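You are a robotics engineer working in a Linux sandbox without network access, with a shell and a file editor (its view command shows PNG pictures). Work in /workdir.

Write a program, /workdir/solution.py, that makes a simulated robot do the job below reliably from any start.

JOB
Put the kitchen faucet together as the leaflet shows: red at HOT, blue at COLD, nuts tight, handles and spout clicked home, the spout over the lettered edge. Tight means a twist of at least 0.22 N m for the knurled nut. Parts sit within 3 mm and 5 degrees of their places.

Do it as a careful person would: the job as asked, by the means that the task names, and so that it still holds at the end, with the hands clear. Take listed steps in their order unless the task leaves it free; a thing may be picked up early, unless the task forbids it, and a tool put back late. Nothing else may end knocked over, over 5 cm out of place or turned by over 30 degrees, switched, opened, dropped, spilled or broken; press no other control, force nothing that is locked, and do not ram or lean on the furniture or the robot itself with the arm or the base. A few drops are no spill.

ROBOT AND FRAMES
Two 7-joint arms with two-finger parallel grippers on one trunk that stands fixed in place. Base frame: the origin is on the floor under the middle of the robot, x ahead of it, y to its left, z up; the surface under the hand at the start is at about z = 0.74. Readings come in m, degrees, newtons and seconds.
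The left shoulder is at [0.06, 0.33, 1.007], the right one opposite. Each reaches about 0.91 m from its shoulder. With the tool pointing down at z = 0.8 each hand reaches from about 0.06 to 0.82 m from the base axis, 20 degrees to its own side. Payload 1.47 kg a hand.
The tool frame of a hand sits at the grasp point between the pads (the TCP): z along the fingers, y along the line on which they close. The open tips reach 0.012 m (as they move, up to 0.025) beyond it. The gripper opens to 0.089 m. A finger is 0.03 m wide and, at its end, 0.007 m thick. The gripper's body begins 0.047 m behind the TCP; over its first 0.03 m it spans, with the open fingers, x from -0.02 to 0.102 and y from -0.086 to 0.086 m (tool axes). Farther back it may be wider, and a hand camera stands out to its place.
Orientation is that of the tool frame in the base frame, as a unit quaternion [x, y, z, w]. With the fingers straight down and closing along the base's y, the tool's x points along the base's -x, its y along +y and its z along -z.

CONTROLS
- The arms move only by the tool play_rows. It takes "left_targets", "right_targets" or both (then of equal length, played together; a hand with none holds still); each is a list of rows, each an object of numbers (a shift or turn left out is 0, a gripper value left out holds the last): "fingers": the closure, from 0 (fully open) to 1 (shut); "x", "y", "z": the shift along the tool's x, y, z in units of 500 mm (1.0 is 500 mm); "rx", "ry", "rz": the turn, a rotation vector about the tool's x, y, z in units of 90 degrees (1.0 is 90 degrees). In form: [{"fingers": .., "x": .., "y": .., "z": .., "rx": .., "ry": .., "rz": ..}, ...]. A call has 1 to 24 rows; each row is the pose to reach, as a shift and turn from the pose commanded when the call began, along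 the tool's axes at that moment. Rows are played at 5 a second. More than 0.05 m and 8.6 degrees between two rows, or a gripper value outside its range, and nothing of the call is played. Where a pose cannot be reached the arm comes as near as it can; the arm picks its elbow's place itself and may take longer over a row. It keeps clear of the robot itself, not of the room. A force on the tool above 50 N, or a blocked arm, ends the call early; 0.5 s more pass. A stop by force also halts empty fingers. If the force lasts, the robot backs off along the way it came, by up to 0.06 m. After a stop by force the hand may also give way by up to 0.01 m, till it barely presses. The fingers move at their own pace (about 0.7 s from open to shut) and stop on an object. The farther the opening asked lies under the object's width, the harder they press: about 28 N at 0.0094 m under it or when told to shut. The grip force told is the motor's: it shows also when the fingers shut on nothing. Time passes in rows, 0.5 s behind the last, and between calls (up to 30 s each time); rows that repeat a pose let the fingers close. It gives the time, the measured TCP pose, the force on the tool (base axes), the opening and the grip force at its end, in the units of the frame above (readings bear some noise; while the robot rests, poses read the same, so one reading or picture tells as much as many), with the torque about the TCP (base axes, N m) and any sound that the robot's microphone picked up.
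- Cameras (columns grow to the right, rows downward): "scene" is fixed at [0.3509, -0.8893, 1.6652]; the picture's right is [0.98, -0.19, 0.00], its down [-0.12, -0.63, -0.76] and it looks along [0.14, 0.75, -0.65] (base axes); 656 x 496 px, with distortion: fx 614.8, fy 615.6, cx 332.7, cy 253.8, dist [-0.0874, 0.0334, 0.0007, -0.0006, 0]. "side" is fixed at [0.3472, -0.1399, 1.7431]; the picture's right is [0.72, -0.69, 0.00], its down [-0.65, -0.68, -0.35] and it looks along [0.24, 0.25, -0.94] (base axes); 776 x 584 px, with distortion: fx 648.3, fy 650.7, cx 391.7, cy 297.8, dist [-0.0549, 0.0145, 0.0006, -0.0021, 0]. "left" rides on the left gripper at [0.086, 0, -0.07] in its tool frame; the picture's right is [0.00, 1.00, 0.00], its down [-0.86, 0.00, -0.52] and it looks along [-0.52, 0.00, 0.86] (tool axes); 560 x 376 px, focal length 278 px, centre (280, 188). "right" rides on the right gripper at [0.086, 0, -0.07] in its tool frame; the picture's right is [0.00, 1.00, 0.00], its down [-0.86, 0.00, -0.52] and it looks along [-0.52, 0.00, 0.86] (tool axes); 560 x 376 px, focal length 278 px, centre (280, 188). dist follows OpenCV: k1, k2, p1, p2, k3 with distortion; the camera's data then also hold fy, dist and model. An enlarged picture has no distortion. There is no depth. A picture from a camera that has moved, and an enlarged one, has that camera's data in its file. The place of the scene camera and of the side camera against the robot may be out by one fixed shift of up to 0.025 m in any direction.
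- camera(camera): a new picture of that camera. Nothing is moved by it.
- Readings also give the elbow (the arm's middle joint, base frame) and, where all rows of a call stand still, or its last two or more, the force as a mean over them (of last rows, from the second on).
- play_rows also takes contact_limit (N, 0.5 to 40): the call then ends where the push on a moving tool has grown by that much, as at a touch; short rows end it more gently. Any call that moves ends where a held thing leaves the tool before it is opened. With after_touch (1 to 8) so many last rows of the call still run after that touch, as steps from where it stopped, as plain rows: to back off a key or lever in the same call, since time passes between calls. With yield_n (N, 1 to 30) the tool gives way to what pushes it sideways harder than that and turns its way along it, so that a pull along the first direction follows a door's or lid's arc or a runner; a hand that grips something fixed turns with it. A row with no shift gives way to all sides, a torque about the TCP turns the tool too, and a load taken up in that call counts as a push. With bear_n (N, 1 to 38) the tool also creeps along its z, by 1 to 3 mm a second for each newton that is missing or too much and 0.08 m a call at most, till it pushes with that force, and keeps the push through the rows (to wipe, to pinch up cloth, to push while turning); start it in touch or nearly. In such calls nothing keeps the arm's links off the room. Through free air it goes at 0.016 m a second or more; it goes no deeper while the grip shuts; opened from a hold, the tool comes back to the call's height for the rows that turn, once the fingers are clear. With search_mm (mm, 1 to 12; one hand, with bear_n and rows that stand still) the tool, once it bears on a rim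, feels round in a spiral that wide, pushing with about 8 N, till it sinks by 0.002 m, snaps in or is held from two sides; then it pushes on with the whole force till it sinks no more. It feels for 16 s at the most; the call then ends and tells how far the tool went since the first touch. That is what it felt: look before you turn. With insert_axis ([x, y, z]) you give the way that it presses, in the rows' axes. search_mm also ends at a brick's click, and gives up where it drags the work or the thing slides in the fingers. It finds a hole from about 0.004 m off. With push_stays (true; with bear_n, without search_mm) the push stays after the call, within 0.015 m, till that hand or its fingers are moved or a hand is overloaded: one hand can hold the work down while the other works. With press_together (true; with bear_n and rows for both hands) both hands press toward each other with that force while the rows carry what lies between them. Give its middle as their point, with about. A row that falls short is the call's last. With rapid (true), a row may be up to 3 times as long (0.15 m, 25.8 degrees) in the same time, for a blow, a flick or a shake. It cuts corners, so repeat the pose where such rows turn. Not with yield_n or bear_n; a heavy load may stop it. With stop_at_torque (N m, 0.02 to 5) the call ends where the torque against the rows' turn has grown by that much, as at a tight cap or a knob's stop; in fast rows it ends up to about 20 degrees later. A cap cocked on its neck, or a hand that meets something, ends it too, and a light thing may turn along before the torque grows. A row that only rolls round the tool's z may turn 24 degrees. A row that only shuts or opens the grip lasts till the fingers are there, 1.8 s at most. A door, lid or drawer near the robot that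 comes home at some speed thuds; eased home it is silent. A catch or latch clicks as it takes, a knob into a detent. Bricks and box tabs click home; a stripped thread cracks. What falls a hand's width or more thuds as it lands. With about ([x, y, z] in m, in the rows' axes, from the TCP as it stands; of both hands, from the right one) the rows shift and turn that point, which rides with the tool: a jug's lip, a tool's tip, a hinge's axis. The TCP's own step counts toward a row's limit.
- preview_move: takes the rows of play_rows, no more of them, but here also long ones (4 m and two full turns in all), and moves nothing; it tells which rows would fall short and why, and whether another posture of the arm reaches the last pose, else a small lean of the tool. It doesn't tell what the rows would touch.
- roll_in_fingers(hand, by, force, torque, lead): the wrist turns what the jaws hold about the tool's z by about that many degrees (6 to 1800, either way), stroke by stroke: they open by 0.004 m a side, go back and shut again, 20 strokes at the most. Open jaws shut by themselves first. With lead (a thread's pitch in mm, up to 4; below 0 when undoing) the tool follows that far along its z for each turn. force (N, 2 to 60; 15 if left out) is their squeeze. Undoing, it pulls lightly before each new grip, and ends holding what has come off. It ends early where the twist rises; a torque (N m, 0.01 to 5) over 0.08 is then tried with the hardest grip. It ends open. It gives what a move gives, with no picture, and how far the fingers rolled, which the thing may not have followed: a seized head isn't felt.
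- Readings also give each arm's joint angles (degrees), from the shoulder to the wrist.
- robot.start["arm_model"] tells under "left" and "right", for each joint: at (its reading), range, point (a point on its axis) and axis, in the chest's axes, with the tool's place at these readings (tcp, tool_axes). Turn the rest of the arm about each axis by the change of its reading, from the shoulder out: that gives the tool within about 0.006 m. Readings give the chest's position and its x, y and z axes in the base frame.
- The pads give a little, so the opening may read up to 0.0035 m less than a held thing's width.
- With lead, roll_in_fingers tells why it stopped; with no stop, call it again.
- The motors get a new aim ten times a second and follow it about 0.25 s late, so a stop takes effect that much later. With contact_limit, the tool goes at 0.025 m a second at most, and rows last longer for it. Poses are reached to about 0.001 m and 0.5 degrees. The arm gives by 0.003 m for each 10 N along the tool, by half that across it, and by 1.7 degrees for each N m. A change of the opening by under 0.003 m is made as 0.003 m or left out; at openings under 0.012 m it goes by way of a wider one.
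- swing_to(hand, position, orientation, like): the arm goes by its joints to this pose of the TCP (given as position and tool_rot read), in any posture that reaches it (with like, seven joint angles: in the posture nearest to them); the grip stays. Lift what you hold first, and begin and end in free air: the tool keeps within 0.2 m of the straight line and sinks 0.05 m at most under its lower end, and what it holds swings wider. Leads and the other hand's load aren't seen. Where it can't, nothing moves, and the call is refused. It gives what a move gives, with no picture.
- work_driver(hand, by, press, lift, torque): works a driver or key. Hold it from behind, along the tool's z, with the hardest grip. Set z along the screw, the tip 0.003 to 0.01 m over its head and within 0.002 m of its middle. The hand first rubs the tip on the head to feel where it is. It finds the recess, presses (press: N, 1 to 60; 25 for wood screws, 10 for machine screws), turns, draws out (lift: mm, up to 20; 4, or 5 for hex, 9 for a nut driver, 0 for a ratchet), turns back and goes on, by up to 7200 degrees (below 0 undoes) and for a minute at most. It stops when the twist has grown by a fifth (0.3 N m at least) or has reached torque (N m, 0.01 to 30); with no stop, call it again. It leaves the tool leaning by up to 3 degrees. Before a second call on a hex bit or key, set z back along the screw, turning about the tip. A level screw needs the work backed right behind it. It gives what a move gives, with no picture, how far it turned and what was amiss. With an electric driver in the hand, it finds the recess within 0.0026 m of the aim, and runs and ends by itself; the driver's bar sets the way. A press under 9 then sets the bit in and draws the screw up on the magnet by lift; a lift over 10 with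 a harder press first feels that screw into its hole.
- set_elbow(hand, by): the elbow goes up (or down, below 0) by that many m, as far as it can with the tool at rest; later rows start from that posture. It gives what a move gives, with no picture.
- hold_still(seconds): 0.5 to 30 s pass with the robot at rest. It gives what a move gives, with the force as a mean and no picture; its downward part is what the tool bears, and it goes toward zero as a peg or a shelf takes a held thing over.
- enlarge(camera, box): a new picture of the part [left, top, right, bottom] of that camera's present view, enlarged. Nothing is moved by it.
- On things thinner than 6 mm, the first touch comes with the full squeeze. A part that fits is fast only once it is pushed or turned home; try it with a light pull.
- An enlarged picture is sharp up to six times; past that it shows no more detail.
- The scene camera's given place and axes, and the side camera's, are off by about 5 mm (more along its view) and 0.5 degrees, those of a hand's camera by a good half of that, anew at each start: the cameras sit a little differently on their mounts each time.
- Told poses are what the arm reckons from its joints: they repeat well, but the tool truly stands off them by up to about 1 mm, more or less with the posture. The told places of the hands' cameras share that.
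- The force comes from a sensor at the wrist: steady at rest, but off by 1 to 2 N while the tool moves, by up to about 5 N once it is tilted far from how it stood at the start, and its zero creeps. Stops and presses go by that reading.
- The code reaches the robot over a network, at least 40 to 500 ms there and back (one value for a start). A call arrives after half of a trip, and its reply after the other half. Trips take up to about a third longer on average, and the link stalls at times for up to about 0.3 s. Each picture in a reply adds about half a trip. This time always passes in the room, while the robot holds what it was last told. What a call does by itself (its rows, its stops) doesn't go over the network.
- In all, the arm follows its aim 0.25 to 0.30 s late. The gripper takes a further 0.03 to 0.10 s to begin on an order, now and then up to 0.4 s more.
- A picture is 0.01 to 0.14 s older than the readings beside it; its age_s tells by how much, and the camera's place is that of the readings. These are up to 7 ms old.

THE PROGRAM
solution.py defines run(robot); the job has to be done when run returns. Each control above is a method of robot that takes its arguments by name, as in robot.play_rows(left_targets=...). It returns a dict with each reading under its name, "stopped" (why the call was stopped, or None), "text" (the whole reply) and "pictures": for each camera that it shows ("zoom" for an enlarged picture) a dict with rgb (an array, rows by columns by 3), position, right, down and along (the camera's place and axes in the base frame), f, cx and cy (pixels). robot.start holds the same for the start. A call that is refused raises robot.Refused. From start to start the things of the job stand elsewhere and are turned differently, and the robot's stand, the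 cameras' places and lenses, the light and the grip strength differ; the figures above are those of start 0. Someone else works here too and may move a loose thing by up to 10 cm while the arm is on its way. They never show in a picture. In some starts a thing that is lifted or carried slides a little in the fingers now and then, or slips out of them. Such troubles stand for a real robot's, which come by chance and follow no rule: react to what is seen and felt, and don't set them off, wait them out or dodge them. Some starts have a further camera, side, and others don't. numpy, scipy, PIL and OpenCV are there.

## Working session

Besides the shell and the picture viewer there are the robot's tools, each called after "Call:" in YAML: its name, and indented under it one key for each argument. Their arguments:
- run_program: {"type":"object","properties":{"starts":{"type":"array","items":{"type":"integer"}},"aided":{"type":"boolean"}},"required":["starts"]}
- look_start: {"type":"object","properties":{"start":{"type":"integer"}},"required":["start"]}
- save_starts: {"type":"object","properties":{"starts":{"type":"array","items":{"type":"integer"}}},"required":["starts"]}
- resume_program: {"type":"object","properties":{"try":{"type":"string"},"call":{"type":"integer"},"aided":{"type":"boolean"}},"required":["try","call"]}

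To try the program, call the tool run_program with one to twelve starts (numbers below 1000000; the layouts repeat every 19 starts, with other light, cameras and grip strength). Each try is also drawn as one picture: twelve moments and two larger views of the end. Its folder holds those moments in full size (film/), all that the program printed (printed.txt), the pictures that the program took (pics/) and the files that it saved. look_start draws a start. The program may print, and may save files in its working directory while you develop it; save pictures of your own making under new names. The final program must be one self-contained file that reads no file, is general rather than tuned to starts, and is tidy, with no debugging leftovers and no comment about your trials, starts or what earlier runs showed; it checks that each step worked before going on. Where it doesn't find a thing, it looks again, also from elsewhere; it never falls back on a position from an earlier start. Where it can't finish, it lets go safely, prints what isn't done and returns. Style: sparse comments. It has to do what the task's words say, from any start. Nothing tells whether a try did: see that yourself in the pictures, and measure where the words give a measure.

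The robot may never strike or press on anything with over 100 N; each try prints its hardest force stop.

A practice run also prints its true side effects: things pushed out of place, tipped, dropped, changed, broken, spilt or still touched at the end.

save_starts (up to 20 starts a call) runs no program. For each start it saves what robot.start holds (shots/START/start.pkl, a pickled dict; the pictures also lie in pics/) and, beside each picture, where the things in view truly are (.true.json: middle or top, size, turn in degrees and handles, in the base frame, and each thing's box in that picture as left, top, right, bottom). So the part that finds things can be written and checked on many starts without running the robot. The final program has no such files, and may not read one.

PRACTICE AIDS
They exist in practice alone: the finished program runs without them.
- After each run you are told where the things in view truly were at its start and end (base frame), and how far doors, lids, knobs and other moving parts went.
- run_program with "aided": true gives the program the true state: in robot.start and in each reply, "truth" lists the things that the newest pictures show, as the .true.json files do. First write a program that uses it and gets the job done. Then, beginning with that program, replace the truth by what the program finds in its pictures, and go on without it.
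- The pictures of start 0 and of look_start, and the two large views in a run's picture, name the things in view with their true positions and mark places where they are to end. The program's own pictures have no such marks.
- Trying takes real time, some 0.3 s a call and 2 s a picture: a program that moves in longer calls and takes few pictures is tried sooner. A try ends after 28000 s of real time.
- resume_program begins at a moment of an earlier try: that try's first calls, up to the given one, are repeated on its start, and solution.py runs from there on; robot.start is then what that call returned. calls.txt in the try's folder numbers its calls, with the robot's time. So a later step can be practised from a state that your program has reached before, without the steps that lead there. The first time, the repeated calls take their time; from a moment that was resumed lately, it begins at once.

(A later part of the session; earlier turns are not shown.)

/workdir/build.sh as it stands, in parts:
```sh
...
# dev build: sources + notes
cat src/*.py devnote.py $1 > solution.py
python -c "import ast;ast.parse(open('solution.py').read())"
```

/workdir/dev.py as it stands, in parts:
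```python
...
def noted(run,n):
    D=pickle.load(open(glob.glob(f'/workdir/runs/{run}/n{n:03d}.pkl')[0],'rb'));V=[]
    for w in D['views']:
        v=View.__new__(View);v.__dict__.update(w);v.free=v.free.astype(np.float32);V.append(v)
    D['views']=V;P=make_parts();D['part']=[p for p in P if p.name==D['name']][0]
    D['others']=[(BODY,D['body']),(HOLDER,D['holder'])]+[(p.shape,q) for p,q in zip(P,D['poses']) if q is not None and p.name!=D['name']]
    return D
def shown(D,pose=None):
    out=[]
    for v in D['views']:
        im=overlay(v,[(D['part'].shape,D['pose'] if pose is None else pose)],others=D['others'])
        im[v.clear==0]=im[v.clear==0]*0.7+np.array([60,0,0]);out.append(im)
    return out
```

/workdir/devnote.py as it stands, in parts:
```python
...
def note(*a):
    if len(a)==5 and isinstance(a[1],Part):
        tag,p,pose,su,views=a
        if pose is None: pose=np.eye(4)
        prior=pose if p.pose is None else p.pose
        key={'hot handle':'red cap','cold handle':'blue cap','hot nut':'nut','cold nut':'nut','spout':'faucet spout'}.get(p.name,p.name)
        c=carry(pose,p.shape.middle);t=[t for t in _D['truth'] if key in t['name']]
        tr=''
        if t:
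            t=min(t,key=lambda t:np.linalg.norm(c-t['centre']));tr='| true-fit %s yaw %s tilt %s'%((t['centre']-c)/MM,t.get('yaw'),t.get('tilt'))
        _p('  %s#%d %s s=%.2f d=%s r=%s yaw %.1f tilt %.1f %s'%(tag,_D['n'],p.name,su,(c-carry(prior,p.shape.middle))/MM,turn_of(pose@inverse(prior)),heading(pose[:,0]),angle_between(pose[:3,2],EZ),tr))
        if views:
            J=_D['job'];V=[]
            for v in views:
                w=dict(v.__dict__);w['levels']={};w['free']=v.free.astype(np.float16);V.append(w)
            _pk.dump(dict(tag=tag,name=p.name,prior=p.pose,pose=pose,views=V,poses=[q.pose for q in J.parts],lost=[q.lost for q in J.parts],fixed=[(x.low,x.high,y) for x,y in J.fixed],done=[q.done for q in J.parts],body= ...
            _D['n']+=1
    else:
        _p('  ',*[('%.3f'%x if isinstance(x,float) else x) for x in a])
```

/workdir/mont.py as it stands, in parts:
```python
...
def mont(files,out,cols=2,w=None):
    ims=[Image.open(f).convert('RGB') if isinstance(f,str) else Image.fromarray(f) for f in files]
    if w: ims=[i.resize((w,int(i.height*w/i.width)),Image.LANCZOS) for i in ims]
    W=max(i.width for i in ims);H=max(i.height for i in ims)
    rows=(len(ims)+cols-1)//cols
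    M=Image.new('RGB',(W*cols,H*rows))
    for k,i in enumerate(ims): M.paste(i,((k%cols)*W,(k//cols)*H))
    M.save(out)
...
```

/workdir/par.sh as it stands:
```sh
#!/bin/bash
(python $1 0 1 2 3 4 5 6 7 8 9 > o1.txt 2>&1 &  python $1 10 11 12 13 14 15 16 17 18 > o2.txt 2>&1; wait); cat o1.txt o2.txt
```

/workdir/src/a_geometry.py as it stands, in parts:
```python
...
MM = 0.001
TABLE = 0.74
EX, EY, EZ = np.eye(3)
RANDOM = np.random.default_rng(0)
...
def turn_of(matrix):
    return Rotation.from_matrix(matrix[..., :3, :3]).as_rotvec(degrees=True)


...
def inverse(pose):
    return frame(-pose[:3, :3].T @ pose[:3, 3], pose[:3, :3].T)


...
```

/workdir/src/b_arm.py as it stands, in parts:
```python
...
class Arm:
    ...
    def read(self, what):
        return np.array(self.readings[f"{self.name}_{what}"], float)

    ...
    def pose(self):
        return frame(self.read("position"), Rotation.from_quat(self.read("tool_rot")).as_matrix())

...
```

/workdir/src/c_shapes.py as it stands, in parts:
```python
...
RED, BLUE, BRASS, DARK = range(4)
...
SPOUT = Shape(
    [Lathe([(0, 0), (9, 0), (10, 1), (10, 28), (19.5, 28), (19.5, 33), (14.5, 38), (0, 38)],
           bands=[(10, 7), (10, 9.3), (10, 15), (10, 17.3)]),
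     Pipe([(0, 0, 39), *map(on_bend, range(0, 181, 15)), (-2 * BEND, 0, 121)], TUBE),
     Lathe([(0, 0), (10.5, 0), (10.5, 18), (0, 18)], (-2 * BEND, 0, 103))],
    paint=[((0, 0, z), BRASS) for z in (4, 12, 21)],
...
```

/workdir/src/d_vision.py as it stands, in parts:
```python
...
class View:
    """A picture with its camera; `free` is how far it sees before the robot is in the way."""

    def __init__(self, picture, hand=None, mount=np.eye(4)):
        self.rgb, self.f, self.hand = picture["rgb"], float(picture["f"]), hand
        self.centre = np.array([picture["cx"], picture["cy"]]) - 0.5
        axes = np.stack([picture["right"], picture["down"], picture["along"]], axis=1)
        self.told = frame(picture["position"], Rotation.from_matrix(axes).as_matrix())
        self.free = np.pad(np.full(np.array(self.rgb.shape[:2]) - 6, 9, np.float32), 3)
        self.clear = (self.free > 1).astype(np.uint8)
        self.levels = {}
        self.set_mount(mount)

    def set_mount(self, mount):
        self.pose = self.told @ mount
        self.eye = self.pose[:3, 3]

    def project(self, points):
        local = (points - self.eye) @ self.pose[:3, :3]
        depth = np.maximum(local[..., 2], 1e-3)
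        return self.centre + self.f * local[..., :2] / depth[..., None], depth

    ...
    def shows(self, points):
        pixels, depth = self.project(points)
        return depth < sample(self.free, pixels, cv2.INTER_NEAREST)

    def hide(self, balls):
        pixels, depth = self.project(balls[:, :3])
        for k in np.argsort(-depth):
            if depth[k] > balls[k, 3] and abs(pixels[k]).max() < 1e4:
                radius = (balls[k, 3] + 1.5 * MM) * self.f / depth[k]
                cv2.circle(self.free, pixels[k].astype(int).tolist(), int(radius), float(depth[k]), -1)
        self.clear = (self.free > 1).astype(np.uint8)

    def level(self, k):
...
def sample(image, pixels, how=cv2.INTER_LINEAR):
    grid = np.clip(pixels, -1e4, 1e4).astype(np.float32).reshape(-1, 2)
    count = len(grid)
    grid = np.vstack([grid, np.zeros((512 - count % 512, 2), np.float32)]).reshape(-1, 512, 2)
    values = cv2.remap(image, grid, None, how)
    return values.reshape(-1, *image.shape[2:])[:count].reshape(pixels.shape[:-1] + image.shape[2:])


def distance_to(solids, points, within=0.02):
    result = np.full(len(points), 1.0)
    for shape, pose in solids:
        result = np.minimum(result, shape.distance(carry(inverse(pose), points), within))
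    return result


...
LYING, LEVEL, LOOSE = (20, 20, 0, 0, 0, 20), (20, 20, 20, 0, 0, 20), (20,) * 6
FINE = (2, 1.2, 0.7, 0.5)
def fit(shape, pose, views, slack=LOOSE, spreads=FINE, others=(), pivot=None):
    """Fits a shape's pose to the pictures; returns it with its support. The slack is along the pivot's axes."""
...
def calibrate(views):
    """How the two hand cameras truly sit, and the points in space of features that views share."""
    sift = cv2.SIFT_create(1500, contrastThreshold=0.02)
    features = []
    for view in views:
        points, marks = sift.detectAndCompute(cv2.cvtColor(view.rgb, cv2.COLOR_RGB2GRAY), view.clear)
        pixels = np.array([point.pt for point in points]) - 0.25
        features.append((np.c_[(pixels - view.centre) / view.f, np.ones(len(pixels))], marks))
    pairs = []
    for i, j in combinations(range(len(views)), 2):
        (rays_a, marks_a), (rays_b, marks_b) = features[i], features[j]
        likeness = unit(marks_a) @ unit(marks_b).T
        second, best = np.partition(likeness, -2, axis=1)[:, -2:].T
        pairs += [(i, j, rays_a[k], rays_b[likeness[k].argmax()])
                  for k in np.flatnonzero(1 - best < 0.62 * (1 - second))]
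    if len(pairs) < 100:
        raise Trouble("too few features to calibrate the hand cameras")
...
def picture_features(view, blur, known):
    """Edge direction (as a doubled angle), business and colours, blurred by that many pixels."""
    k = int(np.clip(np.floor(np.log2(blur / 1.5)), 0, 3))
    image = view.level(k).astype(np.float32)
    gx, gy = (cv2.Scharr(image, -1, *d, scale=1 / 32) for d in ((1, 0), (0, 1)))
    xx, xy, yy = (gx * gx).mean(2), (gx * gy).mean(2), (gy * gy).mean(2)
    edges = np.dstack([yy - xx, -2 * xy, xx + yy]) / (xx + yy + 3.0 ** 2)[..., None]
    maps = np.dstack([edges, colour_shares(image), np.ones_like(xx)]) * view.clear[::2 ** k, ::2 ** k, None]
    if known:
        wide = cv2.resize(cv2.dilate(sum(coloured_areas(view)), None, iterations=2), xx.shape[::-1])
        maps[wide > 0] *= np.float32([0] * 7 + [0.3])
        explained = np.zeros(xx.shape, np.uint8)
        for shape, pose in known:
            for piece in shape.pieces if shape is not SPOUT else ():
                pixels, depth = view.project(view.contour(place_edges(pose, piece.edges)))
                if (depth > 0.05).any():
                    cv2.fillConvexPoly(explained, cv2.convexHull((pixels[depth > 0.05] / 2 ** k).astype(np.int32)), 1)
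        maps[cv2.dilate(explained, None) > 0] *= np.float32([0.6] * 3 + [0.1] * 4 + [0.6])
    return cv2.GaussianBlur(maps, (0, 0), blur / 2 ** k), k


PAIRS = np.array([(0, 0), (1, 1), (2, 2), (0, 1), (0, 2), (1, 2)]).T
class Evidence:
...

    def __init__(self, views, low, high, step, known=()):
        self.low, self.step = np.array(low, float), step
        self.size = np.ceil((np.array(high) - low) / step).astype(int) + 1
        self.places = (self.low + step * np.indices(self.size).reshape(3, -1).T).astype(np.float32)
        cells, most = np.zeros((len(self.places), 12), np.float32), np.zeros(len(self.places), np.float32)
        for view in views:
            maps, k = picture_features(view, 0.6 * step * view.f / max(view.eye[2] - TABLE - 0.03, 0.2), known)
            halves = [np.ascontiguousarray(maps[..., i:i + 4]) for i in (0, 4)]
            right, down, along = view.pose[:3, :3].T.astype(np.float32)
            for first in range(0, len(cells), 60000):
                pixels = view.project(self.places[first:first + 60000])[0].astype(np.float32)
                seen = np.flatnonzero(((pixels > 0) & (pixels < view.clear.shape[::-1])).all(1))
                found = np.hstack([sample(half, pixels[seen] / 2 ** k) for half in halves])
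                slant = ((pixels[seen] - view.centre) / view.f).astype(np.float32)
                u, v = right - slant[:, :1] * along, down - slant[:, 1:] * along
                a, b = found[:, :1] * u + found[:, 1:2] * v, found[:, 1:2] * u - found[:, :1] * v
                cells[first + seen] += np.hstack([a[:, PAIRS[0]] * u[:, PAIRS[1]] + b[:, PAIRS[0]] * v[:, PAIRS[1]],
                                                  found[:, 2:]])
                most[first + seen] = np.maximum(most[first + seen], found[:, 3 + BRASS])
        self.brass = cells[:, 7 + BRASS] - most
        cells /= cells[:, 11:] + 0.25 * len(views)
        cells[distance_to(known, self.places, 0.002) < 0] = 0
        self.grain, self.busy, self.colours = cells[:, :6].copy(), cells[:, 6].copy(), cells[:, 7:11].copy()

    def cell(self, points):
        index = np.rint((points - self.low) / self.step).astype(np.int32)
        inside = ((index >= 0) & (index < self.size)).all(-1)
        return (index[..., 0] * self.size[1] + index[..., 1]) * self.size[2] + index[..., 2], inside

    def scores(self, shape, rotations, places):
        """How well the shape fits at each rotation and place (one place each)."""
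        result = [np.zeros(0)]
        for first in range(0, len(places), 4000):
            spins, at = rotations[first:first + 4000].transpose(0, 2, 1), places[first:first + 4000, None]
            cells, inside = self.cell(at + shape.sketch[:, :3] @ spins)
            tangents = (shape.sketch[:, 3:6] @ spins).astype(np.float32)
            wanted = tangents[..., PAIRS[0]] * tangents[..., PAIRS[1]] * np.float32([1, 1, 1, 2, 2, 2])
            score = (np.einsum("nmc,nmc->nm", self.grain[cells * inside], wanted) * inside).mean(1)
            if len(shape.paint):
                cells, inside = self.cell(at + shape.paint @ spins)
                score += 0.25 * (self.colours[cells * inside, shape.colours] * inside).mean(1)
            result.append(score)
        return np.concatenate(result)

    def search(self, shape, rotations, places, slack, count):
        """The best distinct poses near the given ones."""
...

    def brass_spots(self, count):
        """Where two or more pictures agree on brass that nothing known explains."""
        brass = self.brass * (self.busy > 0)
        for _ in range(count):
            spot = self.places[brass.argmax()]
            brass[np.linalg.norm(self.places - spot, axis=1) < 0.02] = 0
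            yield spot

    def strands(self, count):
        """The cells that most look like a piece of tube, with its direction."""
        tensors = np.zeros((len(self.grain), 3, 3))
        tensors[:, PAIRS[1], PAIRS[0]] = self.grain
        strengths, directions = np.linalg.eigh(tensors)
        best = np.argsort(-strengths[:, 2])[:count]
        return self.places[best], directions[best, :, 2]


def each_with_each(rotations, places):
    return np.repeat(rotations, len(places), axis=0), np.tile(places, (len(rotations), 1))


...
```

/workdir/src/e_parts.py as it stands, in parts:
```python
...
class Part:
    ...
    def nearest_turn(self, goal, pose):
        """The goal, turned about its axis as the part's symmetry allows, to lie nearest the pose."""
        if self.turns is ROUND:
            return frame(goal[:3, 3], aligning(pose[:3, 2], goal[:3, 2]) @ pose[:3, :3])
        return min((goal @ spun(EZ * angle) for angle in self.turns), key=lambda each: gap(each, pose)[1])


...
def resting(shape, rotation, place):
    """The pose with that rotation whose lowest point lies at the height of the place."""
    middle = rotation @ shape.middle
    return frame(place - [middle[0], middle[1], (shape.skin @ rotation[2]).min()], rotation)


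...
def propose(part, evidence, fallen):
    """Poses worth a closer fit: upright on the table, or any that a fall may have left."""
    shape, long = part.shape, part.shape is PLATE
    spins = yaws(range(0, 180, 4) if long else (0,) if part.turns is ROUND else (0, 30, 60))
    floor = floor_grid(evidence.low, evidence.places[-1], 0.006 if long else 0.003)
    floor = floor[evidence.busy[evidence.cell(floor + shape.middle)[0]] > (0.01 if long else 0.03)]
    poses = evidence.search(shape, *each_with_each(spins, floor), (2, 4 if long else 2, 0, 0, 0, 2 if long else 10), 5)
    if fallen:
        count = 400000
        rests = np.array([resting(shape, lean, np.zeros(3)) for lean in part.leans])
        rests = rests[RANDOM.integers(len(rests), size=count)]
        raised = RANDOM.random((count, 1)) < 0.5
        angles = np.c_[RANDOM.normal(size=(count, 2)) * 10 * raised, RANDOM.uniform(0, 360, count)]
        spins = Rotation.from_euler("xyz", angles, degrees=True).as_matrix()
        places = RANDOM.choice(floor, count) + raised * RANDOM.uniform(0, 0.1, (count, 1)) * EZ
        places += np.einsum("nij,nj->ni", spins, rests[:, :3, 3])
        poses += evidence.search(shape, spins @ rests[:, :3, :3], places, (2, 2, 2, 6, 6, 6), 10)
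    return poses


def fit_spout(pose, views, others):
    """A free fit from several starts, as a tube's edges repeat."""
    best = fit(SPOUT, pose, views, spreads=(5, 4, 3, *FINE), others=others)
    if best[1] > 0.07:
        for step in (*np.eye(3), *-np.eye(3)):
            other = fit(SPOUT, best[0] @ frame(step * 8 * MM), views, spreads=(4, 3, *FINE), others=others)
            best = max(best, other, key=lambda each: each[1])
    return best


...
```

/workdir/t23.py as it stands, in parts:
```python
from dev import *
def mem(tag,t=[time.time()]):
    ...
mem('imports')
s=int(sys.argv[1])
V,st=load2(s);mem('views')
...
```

```bash
cd /workdir && cat mont.py && cat > t24.py <<'E'
from dev import *
out=[]
for run,n in (('025_start28',37),('025_start25',32)):
    D=noted(run,n);seat=D['part'].nearest_turn(D['body']@D['part'].seat,D['prior'])
    out+=[v.rgb for v in D['views']]+shown(D,seat)
    print([v.rgb.shape for v in D['views']])
    for sl,sp in (((9,9,9,0,0,0),(3,*FINE)),((9,9,9,0,0,0),FINE),((2,2,2,0,0,0),FINE),((1,1,1,1,1,0),FINE),(LOOSE,FINE)):
        p,s=fit(D['part'].shape,seat,D['views'],sl,sp,D['others']);print(sl,sp,round(s,2),(p-seat)[:3,3]/MM,turn_of(p@inverse(seat)))
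mont(out,4,'v/a.png',w=480)
E
python t24.py
```

```text
import sys
from PIL import Image
def mont(files,out,cols=2,w=None):
    ims=[Image.open(f).convert('RGB') if isinstance(f,str) else Image.fromarray(f) for f in files]
    if w: ims=[i.resize((w,int(i.height*w/i.width)),Image.LANCZOS) for i in ims]
    W=max(i.width for i in ims);H=max(i.height for i in ims)
    rows=(len(ims)+cols-1)//cols
    M=Image.new('RGB',(W*cols,H*rows))
    for k,i in enumerate(ims): M.paste(i,((k%cols)*W,(k//cols)*H))
    M.save(out)
if __name__=='__main__':
    mont(sys.argv[4:],sys.argv[1],int(sys.argv[2]),int(sys.argv[3]) or None)
[(376, 560, 3), (376, 560, 3)]
(9, 9, 9, 0, 0, 0) (3, 2, 1.2, 0.7, 0.5) 0.41 [0.2642 0.2356 0.0314] [0. 0. 0.]
(9, 9, 9, 0, 0, 0) (2, 1.2, 0.7, 0.5) 0.41 [ 0.3683  0.1595 -0.0326] [0. 0. 0.]
(2, 2, 2, 0, 0, 0) (2, 1.2, 0.7, 0.5) 0.42 [ 0.3685  0.1601 -0.0387] [0. 0. 0.]
(1, 1, 1, 1, 1, 0) (2, 1.2, 0.7, 0.5) 0.4 [ 0.3315  0.1433 -0.0159] [-0.0611  0.0693  0.    ]
(20, 20, 20, 20, 20, 20) (2, 1.2, 0.7, 0.5) 0.14 [-0.6248  0.1922 -3.5097] [9.0437 9.8393 0.2553]
[(376, 560, 3), (376, 560, 3)]
(9, 9, 9, 0, 0, 0) (3, 2, 1.2, 0.7, 0.5) 0.38 [0.1333 0.7535 0.0371] [0. 0. 0.]
(9, 9, 9, 0, 0, 0) (2, 1.2, 0.7, 0.5) 0.36 [0.1386 0.7448 0.0156] [0. 0. 0.]
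(2, 2, 2, 0, 0, 0) (2, 1.2, 0.7, 0.5) 0.37 [ 0.1469  0.7142 -0.0019] [0. 0. 0.]
(1, 1, 1, 1, 1, 0) (2, 1.2, 0.7, 0.5) 0.36 [ 0.1622  0.5428 -0.0665] [-0.1405 -0.0407 -0.    ]
(20, 20, 20, 20, 20, 20) (2, 1.2, 0.7, 0.5) 0.18 [0.2188 1.9259 0.3189] [ 7.4258 -0.633   0.1508]Traceback (most recent call last):
  File "/workdir/t24.py", line 9, in <module>
    mont(out,4,'v/a.png',w=480)
    ~~~~^^^^^^^^^^^^^^^^^^^^^^^
  File "/workdir/mont.py", line 7, in mont
    rows=(len(ims)+cols-1)//cols
          ~~~~~~~~^~~~~
TypeError: unsupported operand type(s) for +: 'int' and 'str'
```

```bash
cd /workdir && cat > t24.py <<'E'
from dev import *
out=[]
D=noted('025_start28',52)
p,s=fit_spout(D['pose'],D['views'],D['others']);print(s,(p-D['pose'])[:3,3]/MM)
out+=[v.rgb for v in D['views']]+shown(D)+shown(D,p)
for v in D['views']: print(v.hand,v.eye,[round(fit(SPOUT,q,[v],(0.01,0,0,0,0,0),(0.5,),D['others'])[1],2) for q in (D['pose'],p)])
mont(out,'v/a.png',len(D['views']),600)
E
python t24.py
```

```text
0.3818372872042006 [ 3.8963 -4.8043 -4.6417]
right [ 0.6612 -0.1484  1.0104] [0.14, -0.05]
left [0.4314 0.1731 1.0815] [0.26, 0.37]
left [0.432  0.1731 1.0843] [0.28, 0.38]
```

View /workdir/v/a.png

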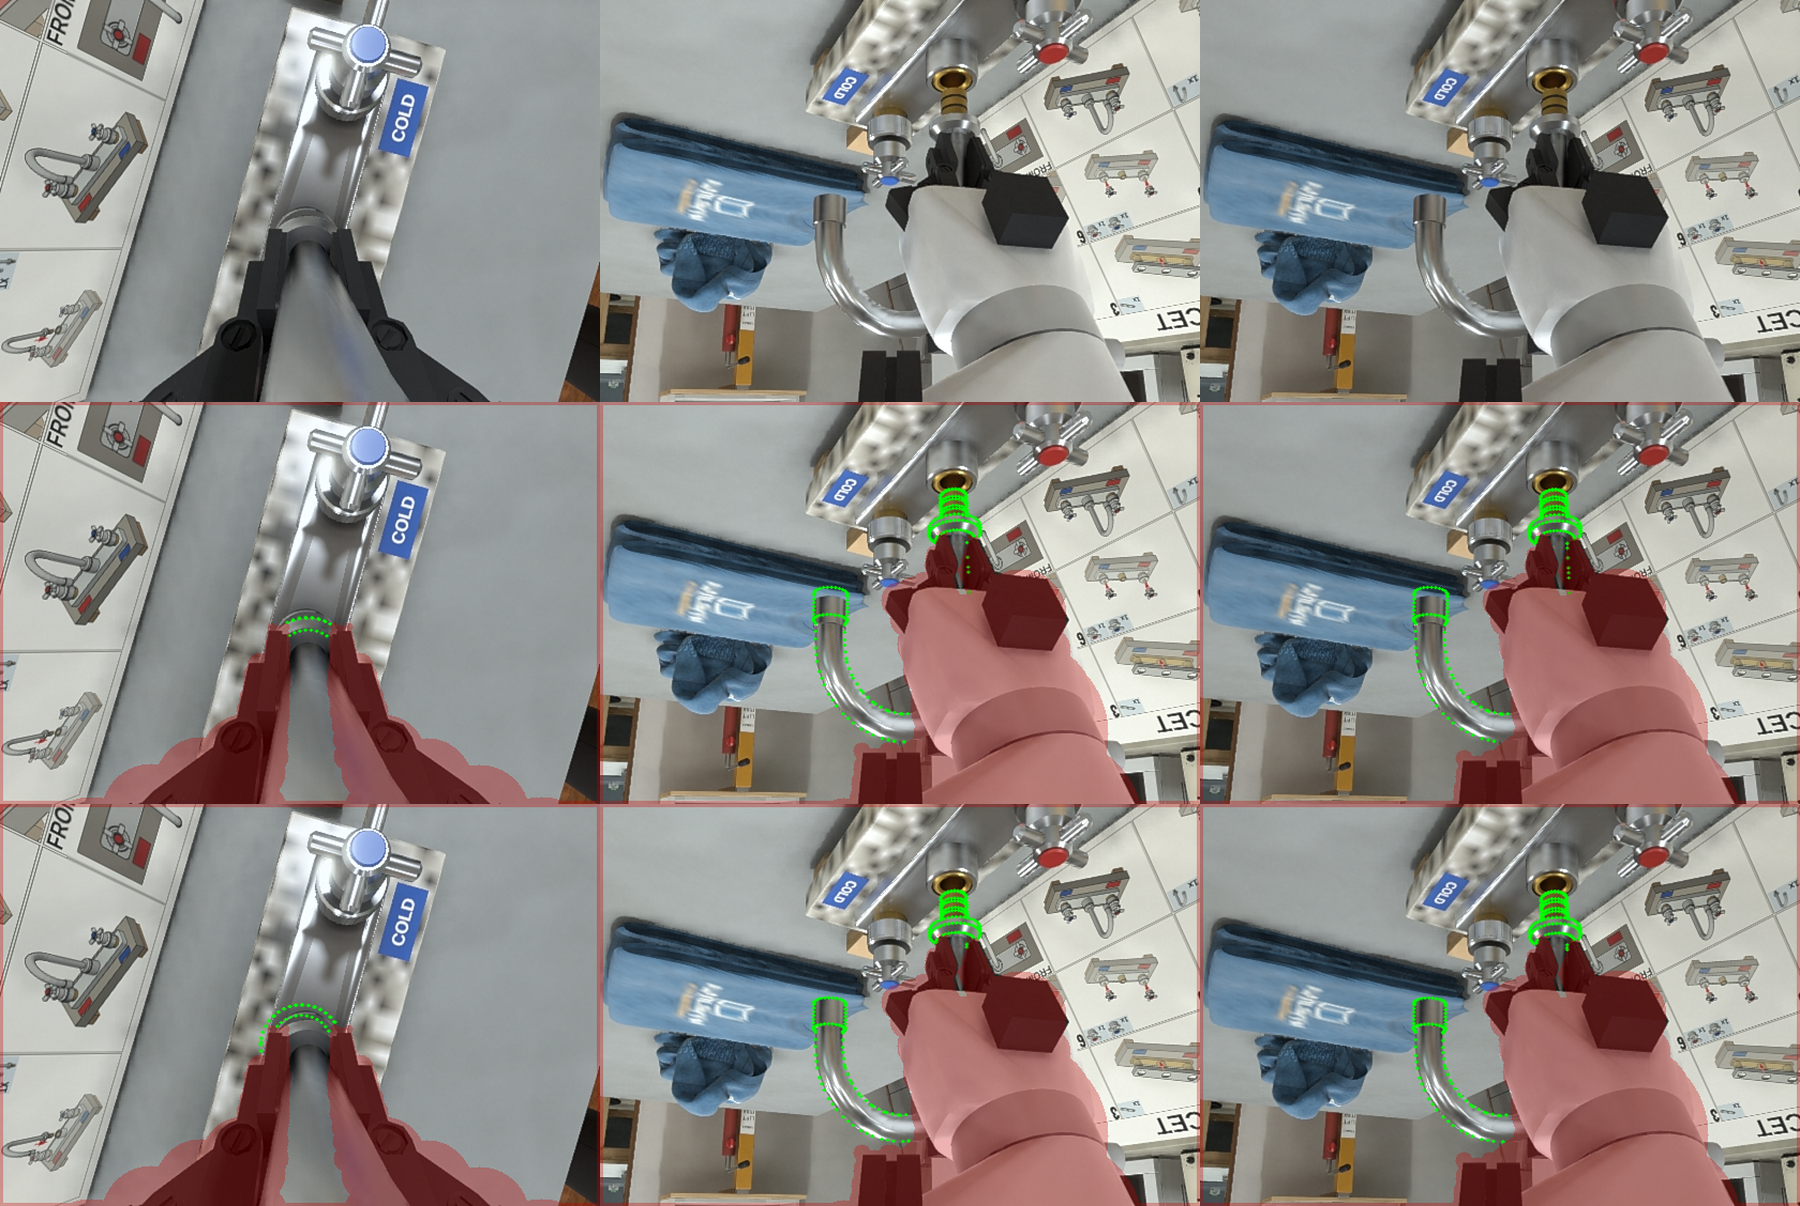

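```bash
cd /workdir && cp -r src src_025 && python - <<'E'
import re
p='src/d_vision.py';s=open(p).read()
old=s[s.index('    sift = cv2.SIFT_create'):s.index('    pairs = []')]
new='''    sift = cv2.SIFT_create(400, contrastThreshold=0.02)
    features = []
    for view in views:
        grey, pixels, marks = cv2.cvtColor(view.rgb, cv2.COLOR_RGB2GRAY), [], []
        for left, top in product((0, 560), (0, 376)):
            tile = np.s_[top:top + 376, left:left + 560]
            points, found = sift.detectAndCompute(grey[tile], view.clear[tile])
            pixels += [np.add(point.pt, (left - 0.25, top - 0.25)) for point in points]
            marks += list(found) if points else []
        features.append((np.c_[(pixels - view.centre) / view.f, np.ones(len(pixels))], marks))
'''
s=s.replace(old,new)
old=s[s.index('    def __init__(self, views, low, high, step, known=()):'):s.index('    def cell(self, points):')]
new='''    def __init__(self, views, low, high, step, known=()):
        self.low, self.high, self.step = np.array(low, float), np.array(high, float), step
        self.size = np.ceil((self.high - low) / step).astype(int) + 1
        cells = np.zeros((self.size.prod(), 13), np.float32)
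        for view in views:
            maps, k = picture_features(view, 0.6 * step * view.f / max(view.eye[2] - TABLE - 0.03, 0.2), known)
            right, down, along = view.pose[:3, :3].T.astype(np.float32)
            for chunk, places in self.chunks(cells):
                pixels = view.project(places)[0].astype(np.float32)
                seen = np.flatnonzero(((pixels > 0) & (pixels < view.clear.shape[::-1])).all(1))
                found = np.hstack([sample(half, pixels[seen] / 2 ** k) for half in maps])
                slant = ((pixels[seen] - view.centre) / view.f).astype(np.float32)
                u, v = right - slant[:, :1] * along, down - slant[:, 1:] * along
                a, b = found[:, :1] * u + found[:, 1:2] * v, found[:, 1:2] * u - found[:, :1] * v
                chunk[seen, :12] += np.hstack([a[:, PAIRS[0]] * u[:, PAIRS[1]] + b[:, PAIRS[0]] * v[:, PAIRS[1]],
                                               found[:, 2:]])
                chunk[seen, 12] = np.maximum(chunk[seen, 12], found[:, 3 + BRASS])
        for chunk, places in self.chunks(cells):
            chunk[:, 12] = chunk[:, 7 + BRASS] - chunk[:, 12]
            chunk[:, :12] /= chunk[:, 11:12] + 0.25 * len(views)
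            chunk[distance_to(known, places, 0.002) < 0] = 0
        self.grain, self.busy, self.colours, self.brass = cells[:, :6], cells[:, 6], cells[:, 7:11], cells[:, 12]

    def place(self, cells):
        return self.low + self.step * np.stack(np.unravel_index(cells, self.size), axis=-1)

    def chunks(self, cells):
        for first in range(0, len(cells), 20000):
            yield cells[first:first + 20000], self.place(np.arange(first, min(first + 20000, len(cells))))

'''
s=s.replace(old,new)
s=s.replace('''    return cv2.GaussianBlur(maps, (0, 0), blur / 2 ** k), k''','''    return [cv2.GaussianBlur(maps[..., i:i + 4], (0, 0), blur / 2 ** k) for i in (0, 4)], k''')
s=s.replace('''range(0, len(places), 4000):
            spins, at = rotations[first:first + 4000].transpose(0, 2, 1), places[first:first + 4000, None]''','''range(0, len(places), 1000):
            spins, at = rotations[first:first + 1000].transpose(0, 2, 1), places[first:first + 1000, None]''')
old=s[s.index('    def brass_spots'):s.index('def each_with_each')]
new='''    def brass_spots(self, count):
        """Where two or more pictures agree on brass that nothing known explains."""
        cells = np.argsort(-self.brass)[:5000]
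        places = self.place(cells)
        for _ in range(count):
            if len(places):
                yield places[0]
                places = places[np.linalg.norm(places - places[0], axis=1) > 0.02]

    def strands(self, count):
        """The cells that most look like a piece of tube, with its direction."""
        cells = np.argsort(-(self.grain ** 2) @ np.float32([1, 1, 1, 2, 2, 2]))[:5 * count]
        tensors = np.zeros((len(cells), 3, 3))
        tensors[:, PAIRS[1], PAIRS[0]] = self.grain[cells]
        strengths, directions = np.linalg.eigh(tensors)
        best = np.argsort(-strengths[:, 2])[:count]
        return self.place(cells[best]), directions[best, :, 2]


'''
s=s.replace(old,new)
open(p,'w').write(s)
p='src/e_parts.py';s=open(p).read()
s=s.replace("evidence.low, evidence.places[-1],","evidence.low, evidence.high,")
open(p,'w').write(s)
E
python t23.py 3; cat t14.py
```

```text
imports 98736 kB peak 98736 kB 0.0s
views 186680 kB peak 186680 kB 0.1s
calibrate 225488 kB peak 270812 kB 3.6s
find_body 228568 kB peak 244148 kB 2.9s
fit 239464 kB peak 239464 kB 1.1s
refit 241716 kB peak 241716 kB 0.7s
small 263604 kB peak 360928 kB 18.3s
spout 240772 kB peak 273472 kB 4.7s
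fallen 272048 kB peak 526996 kB 16.8s
False
from dev import *
for s in map(int,sys.argv[1:]):
    V,st=load2(s);t0=time.time()
    M,pts=calibrate(V)
    for v in V: v.set_mount(M[v.hand])
    lo,hi=np.array([0.35,-0.45,TABLE]),np.array([0.95,0.45,TABLE+0.1])
    B,su=fit(BODY,find_body(V,lo,hi),V,LYING,(5,4,3,2,1.2))
    M=refit_mounts(M,B,V)
    for v in V: v.set_mount(M[v.hand])
    B,su=fit(BODY,B,V,LYING);t1=time.time()
    fx=[(BODY,B),(HOLDER,B@frame([0.05,-0.225,0])),(RACK,B@frame([0,0.225,0]))]
    fx+=find_leaflet(pts,fx)
    lo,hi=np.array([0.35,B[1,3]-0.42,TABLE]),np.array([B[0,3]+0.25,B[1,3]+0.42,TABLE])
    cloth=find_cloth(V,lo-0.1,hi+0.1)
    P=make_parts();find_parts(P,V,lo,hi,fx)
    txt=f'{s} {len(V)} {su:.2f} {len(fx)} {len(cloth.balls)} y{cloth.balls[:,1].max()-B[1,3]:.3f} |'
    for p in P:
        if p.pose is None: txt+=' MISS '+p.name;continue
        key={'hot handle':'red cap','cold handle':'blue cap','hot nut':'nut','cold nut':'nut','spout':'faucet spout'}.get(p.name,p.name)
        e=min([np.linalg.norm(p.middle-t['centre']) for t in st['truth'] if key in t['name']]+[9])/MM
        txt+=' %.2f(%.1f)'%(getattr(p,'support',0),e)
    print(txt.replace('0.','.'),'t %.0f %.0f'%(t1-t0,time.time()-t1),flush=True)
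    pickle.dump(dict(B=B,M=M,leaf=(fx[3][0].low,fx[3][0].high,fx[3][1]),cloth=cloth.balls,poses=[p.pose for p in P]),open(f'v/world{s}.pkl','wb'))
```

```bash
cd /workdir && python - <<'E'
p='src/d_vision.py';s=open(p).read()
s=s.replace("cells = np.zeros((self.size.prod(), 13), np.float32)","cells = np.zeros((self.size.prod(), 13), np.float16)")
s=s.replace('''"""A picture with its camera; `free` is how far it sees before the robot is in the way."""''','''"""A picture with its camera; `free` is how many millimetres it sees before the robot is in the way."""''')
s=s.replace('''np.pad(np.full(np.array(self.rgb.shape[:2]) - 6, 9, np.float32), 3)
        self.clear = (self.free > 1).astype(np.uint8)
        self.levels = {}
        self.set_mount(mount)
''','''np.pad(np.full(np.array(self.rgb.shape[:2]) - 6, 9000, np.uint16), 3)
        self.levels = {}
        self.set_mount(mount)

    @property
    def clear(self):
        return (self.free > 2000).astype(np.uint8)
''')
s=s.replace("return depth < sample(self.free, pixels, cv2.INTER_NEAREST)","return depth < sample(self.free, pixels, cv2.INTER_NEAREST) * MM")
s=s.replace('''int(radius), float(depth[k]), -1)
        self.clear = (self.free > 1).astype(np.uint8)
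''','''int(radius), round(depth[k] / MM), -1)
''')
s=s.replace("(pixels < view.clear.shape[::-1])","(pixels < view.free.shape[::-1])")
s=s.replace('''np.einsum("nmc,nmc->nm", self.grain[cells * inside], wanted)''','''np.einsum("nmc,nmc->nm", self.grain[cells * inside].astype(np.float32), wanted)''')
s=s.replace('''    if known:
        wide = cv2.resize''','''    del gx, gy, xy, edges
    if known:
        wide = cv2.resize''') if False else s
open(p,'w').write(s)
p='devnote.py';s=open(p).read()
s=s.replace("w['levels']={};w['free']=v.free.astype(np.float16);V.append(w)","w['levels']={};V.append(w)")
open(p,'w').write(s)
p='dev.py';s=open(p).read()
s=s.replace("v=View.__new__(View);v.__dict__.update(w);v.free=v.free.astype(np.float32);V.append(v)","v=View.__new__(View);w.pop('clear',None);v.__dict__.update(w);v.free=v.free if v.free.dtype==np.uint16 else (v.free.astype(np.float32)*1000).astype(np.uint16);V.append(v)")
open(p,'w').write(s)
p='src/e_parts.py';s=open(p).read()
old=s[s.index("    if fallen:\n        count = 400000"):s.index("def fit_spout")]
new='''    rests = np.array([resting(shape, lean, np.zeros(3)) for lean in part.leans])
    for raised in (0, 1) if fallen else ():
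        count = 150000
        rest = RANDOM.integers(len(rests), size=count)
        angles = np.c_[RANDOM.normal(size=(count, 2)) * 10 * raised, RANDOM.uniform(0, 360, count)]
        spins = Rotation.from_euler("xyz", angles, degrees=True).as_matrix()
        places = RANDOM.choice(floor, count) + raised * RANDOM.uniform(0, 0.1, (count, 1)) * EZ
        places += np.einsum("nij,nj->ni", spins, rests[rest, :3, 3])
        poses += evidence.search(shape, spins @ rests[rest, :3, :3], places, (2, 2, 2, 6, 6, 6), 6)
    return poses


'''
s=s.replace(old,new)
open(p,'w').write(s)
E
python t23.py 3
```

```text
imports 98952 kB peak 98952 kB 0.0s
views 154944 kB peak 154944 kB 0.0s
calibrate 219780 kB peak 234940 kB 3.3s
find_body 221028 kB peak 221028 kB 2.8s
fit 221520 kB peak 221520 kB 1.0s
refit 221648 kB peak 221648 kB 0.7s
small 234884 kB peak 300724 kB 19.7s
spout 234960 kB peak 234960 kB 4.9s
fallen 262488 kB peak 336584 kB 17.1s
False
```

```bash
cd /workdir && sed -i "s/if p.pose is None: txt/if p.lost: txt/; s/txt+=' %.2f(%.1f)'%(getattr(p,'support',0),e)/txt+=' %.1f'%e/; s/^    pickle.dump/    if 0: pickle.dump/" t14.py && time ./par.sh t14.py
```

```text
0 8 .32 4 100 y-.355 | 1.2 .6 .8 .9 1.1 1.1 1.3 1.0 1.0 t 7 22
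1 8 .33 4 151 y-.340 | .8 .4 1.1 .5 .9 .7 .8 .7 1.0 t 6 22
2 8 .35 4 91 y-.355 | 1.7 1.4 1.6 2.2 1.7 1.4 1.6 1.6 1.7 t 6 21
3 12 .32 4 204 y-.340 | .9 1.0 .9 1.1 1.1 .1 .8 .3 1.5 t 8 24
4 8 .36 4 120 y-.340 | .4 1.0 .6 .5 .6 1.0 .9 .9 1.3 t 7 23
5 8 .34 4 160 y-.340 | .7 1.1 .7 1.0 .8 .5 .9 .7 1.1 t 6 23
6 8 .33 4 80 y-.370 | .5 .4 .2 1.1 1.0 .6 1.2 1.2 1.9 t 7 21
7 12 .31 4 211 y-.340 | .1 .2 .3 .3 .3 .4 .4 1.0 1.4 t 8 24
8 8 .34 4 95 y-.370 | .6 .3 .6 .3 .8 .6 .5 .3 5.3 t 6 21
9 12 .32 4 207 y-.340 | .3 .7 1.5 .9 .4 .6 .2 .6 1.3 t 8 24
10 8 .35 4 152 y-.340 | 1.3 1.6 .9 1.7 1.0 1.9 1.5 1.4 1.6 t 7 23
11 8 .32 4 73 y-.370 | .6 1.1 .6 .4 1.2 .4 .6 .5 1.5 t 6 22
12 12 .31 4 204 y-.340 | .6 .2 1.3 .7 1.1 .6 .5 .6 .4 t 8 23
13 12 .32 4 222 y-.340 | 1.9 2.1 1.4 1.8 1.7 1.2 1.1 1.6 1.9 t 8 24
14 12 .33 4 203 y-.340 | 1.0 1.6 .9 1.2 .3 .5 .4 .5 .9 t 8 24
15 8 .34 4 147 y-.340 | .7 1.3 .5 .4 .9 .6 .6 .5 1.2 t 7 23
16 8 .34 4 160 y-.340 | .3 2.1 1.1 1.4 2.0 .6 1.2 1.6 .8 t 6 22
17 8 .36 4 175 y-.340 | 1.0 .3 1.1 .2 .7 1.5 1.0 .7 1.4 t 6 22
18 8 .34 4 171 y-.340 | .6 1.0 1.7 1.1 1.6 .4 .2 1.0 1.5 t 6 21
real	4m53.818s
user	9m11.430s
sys	0m1.566s
```

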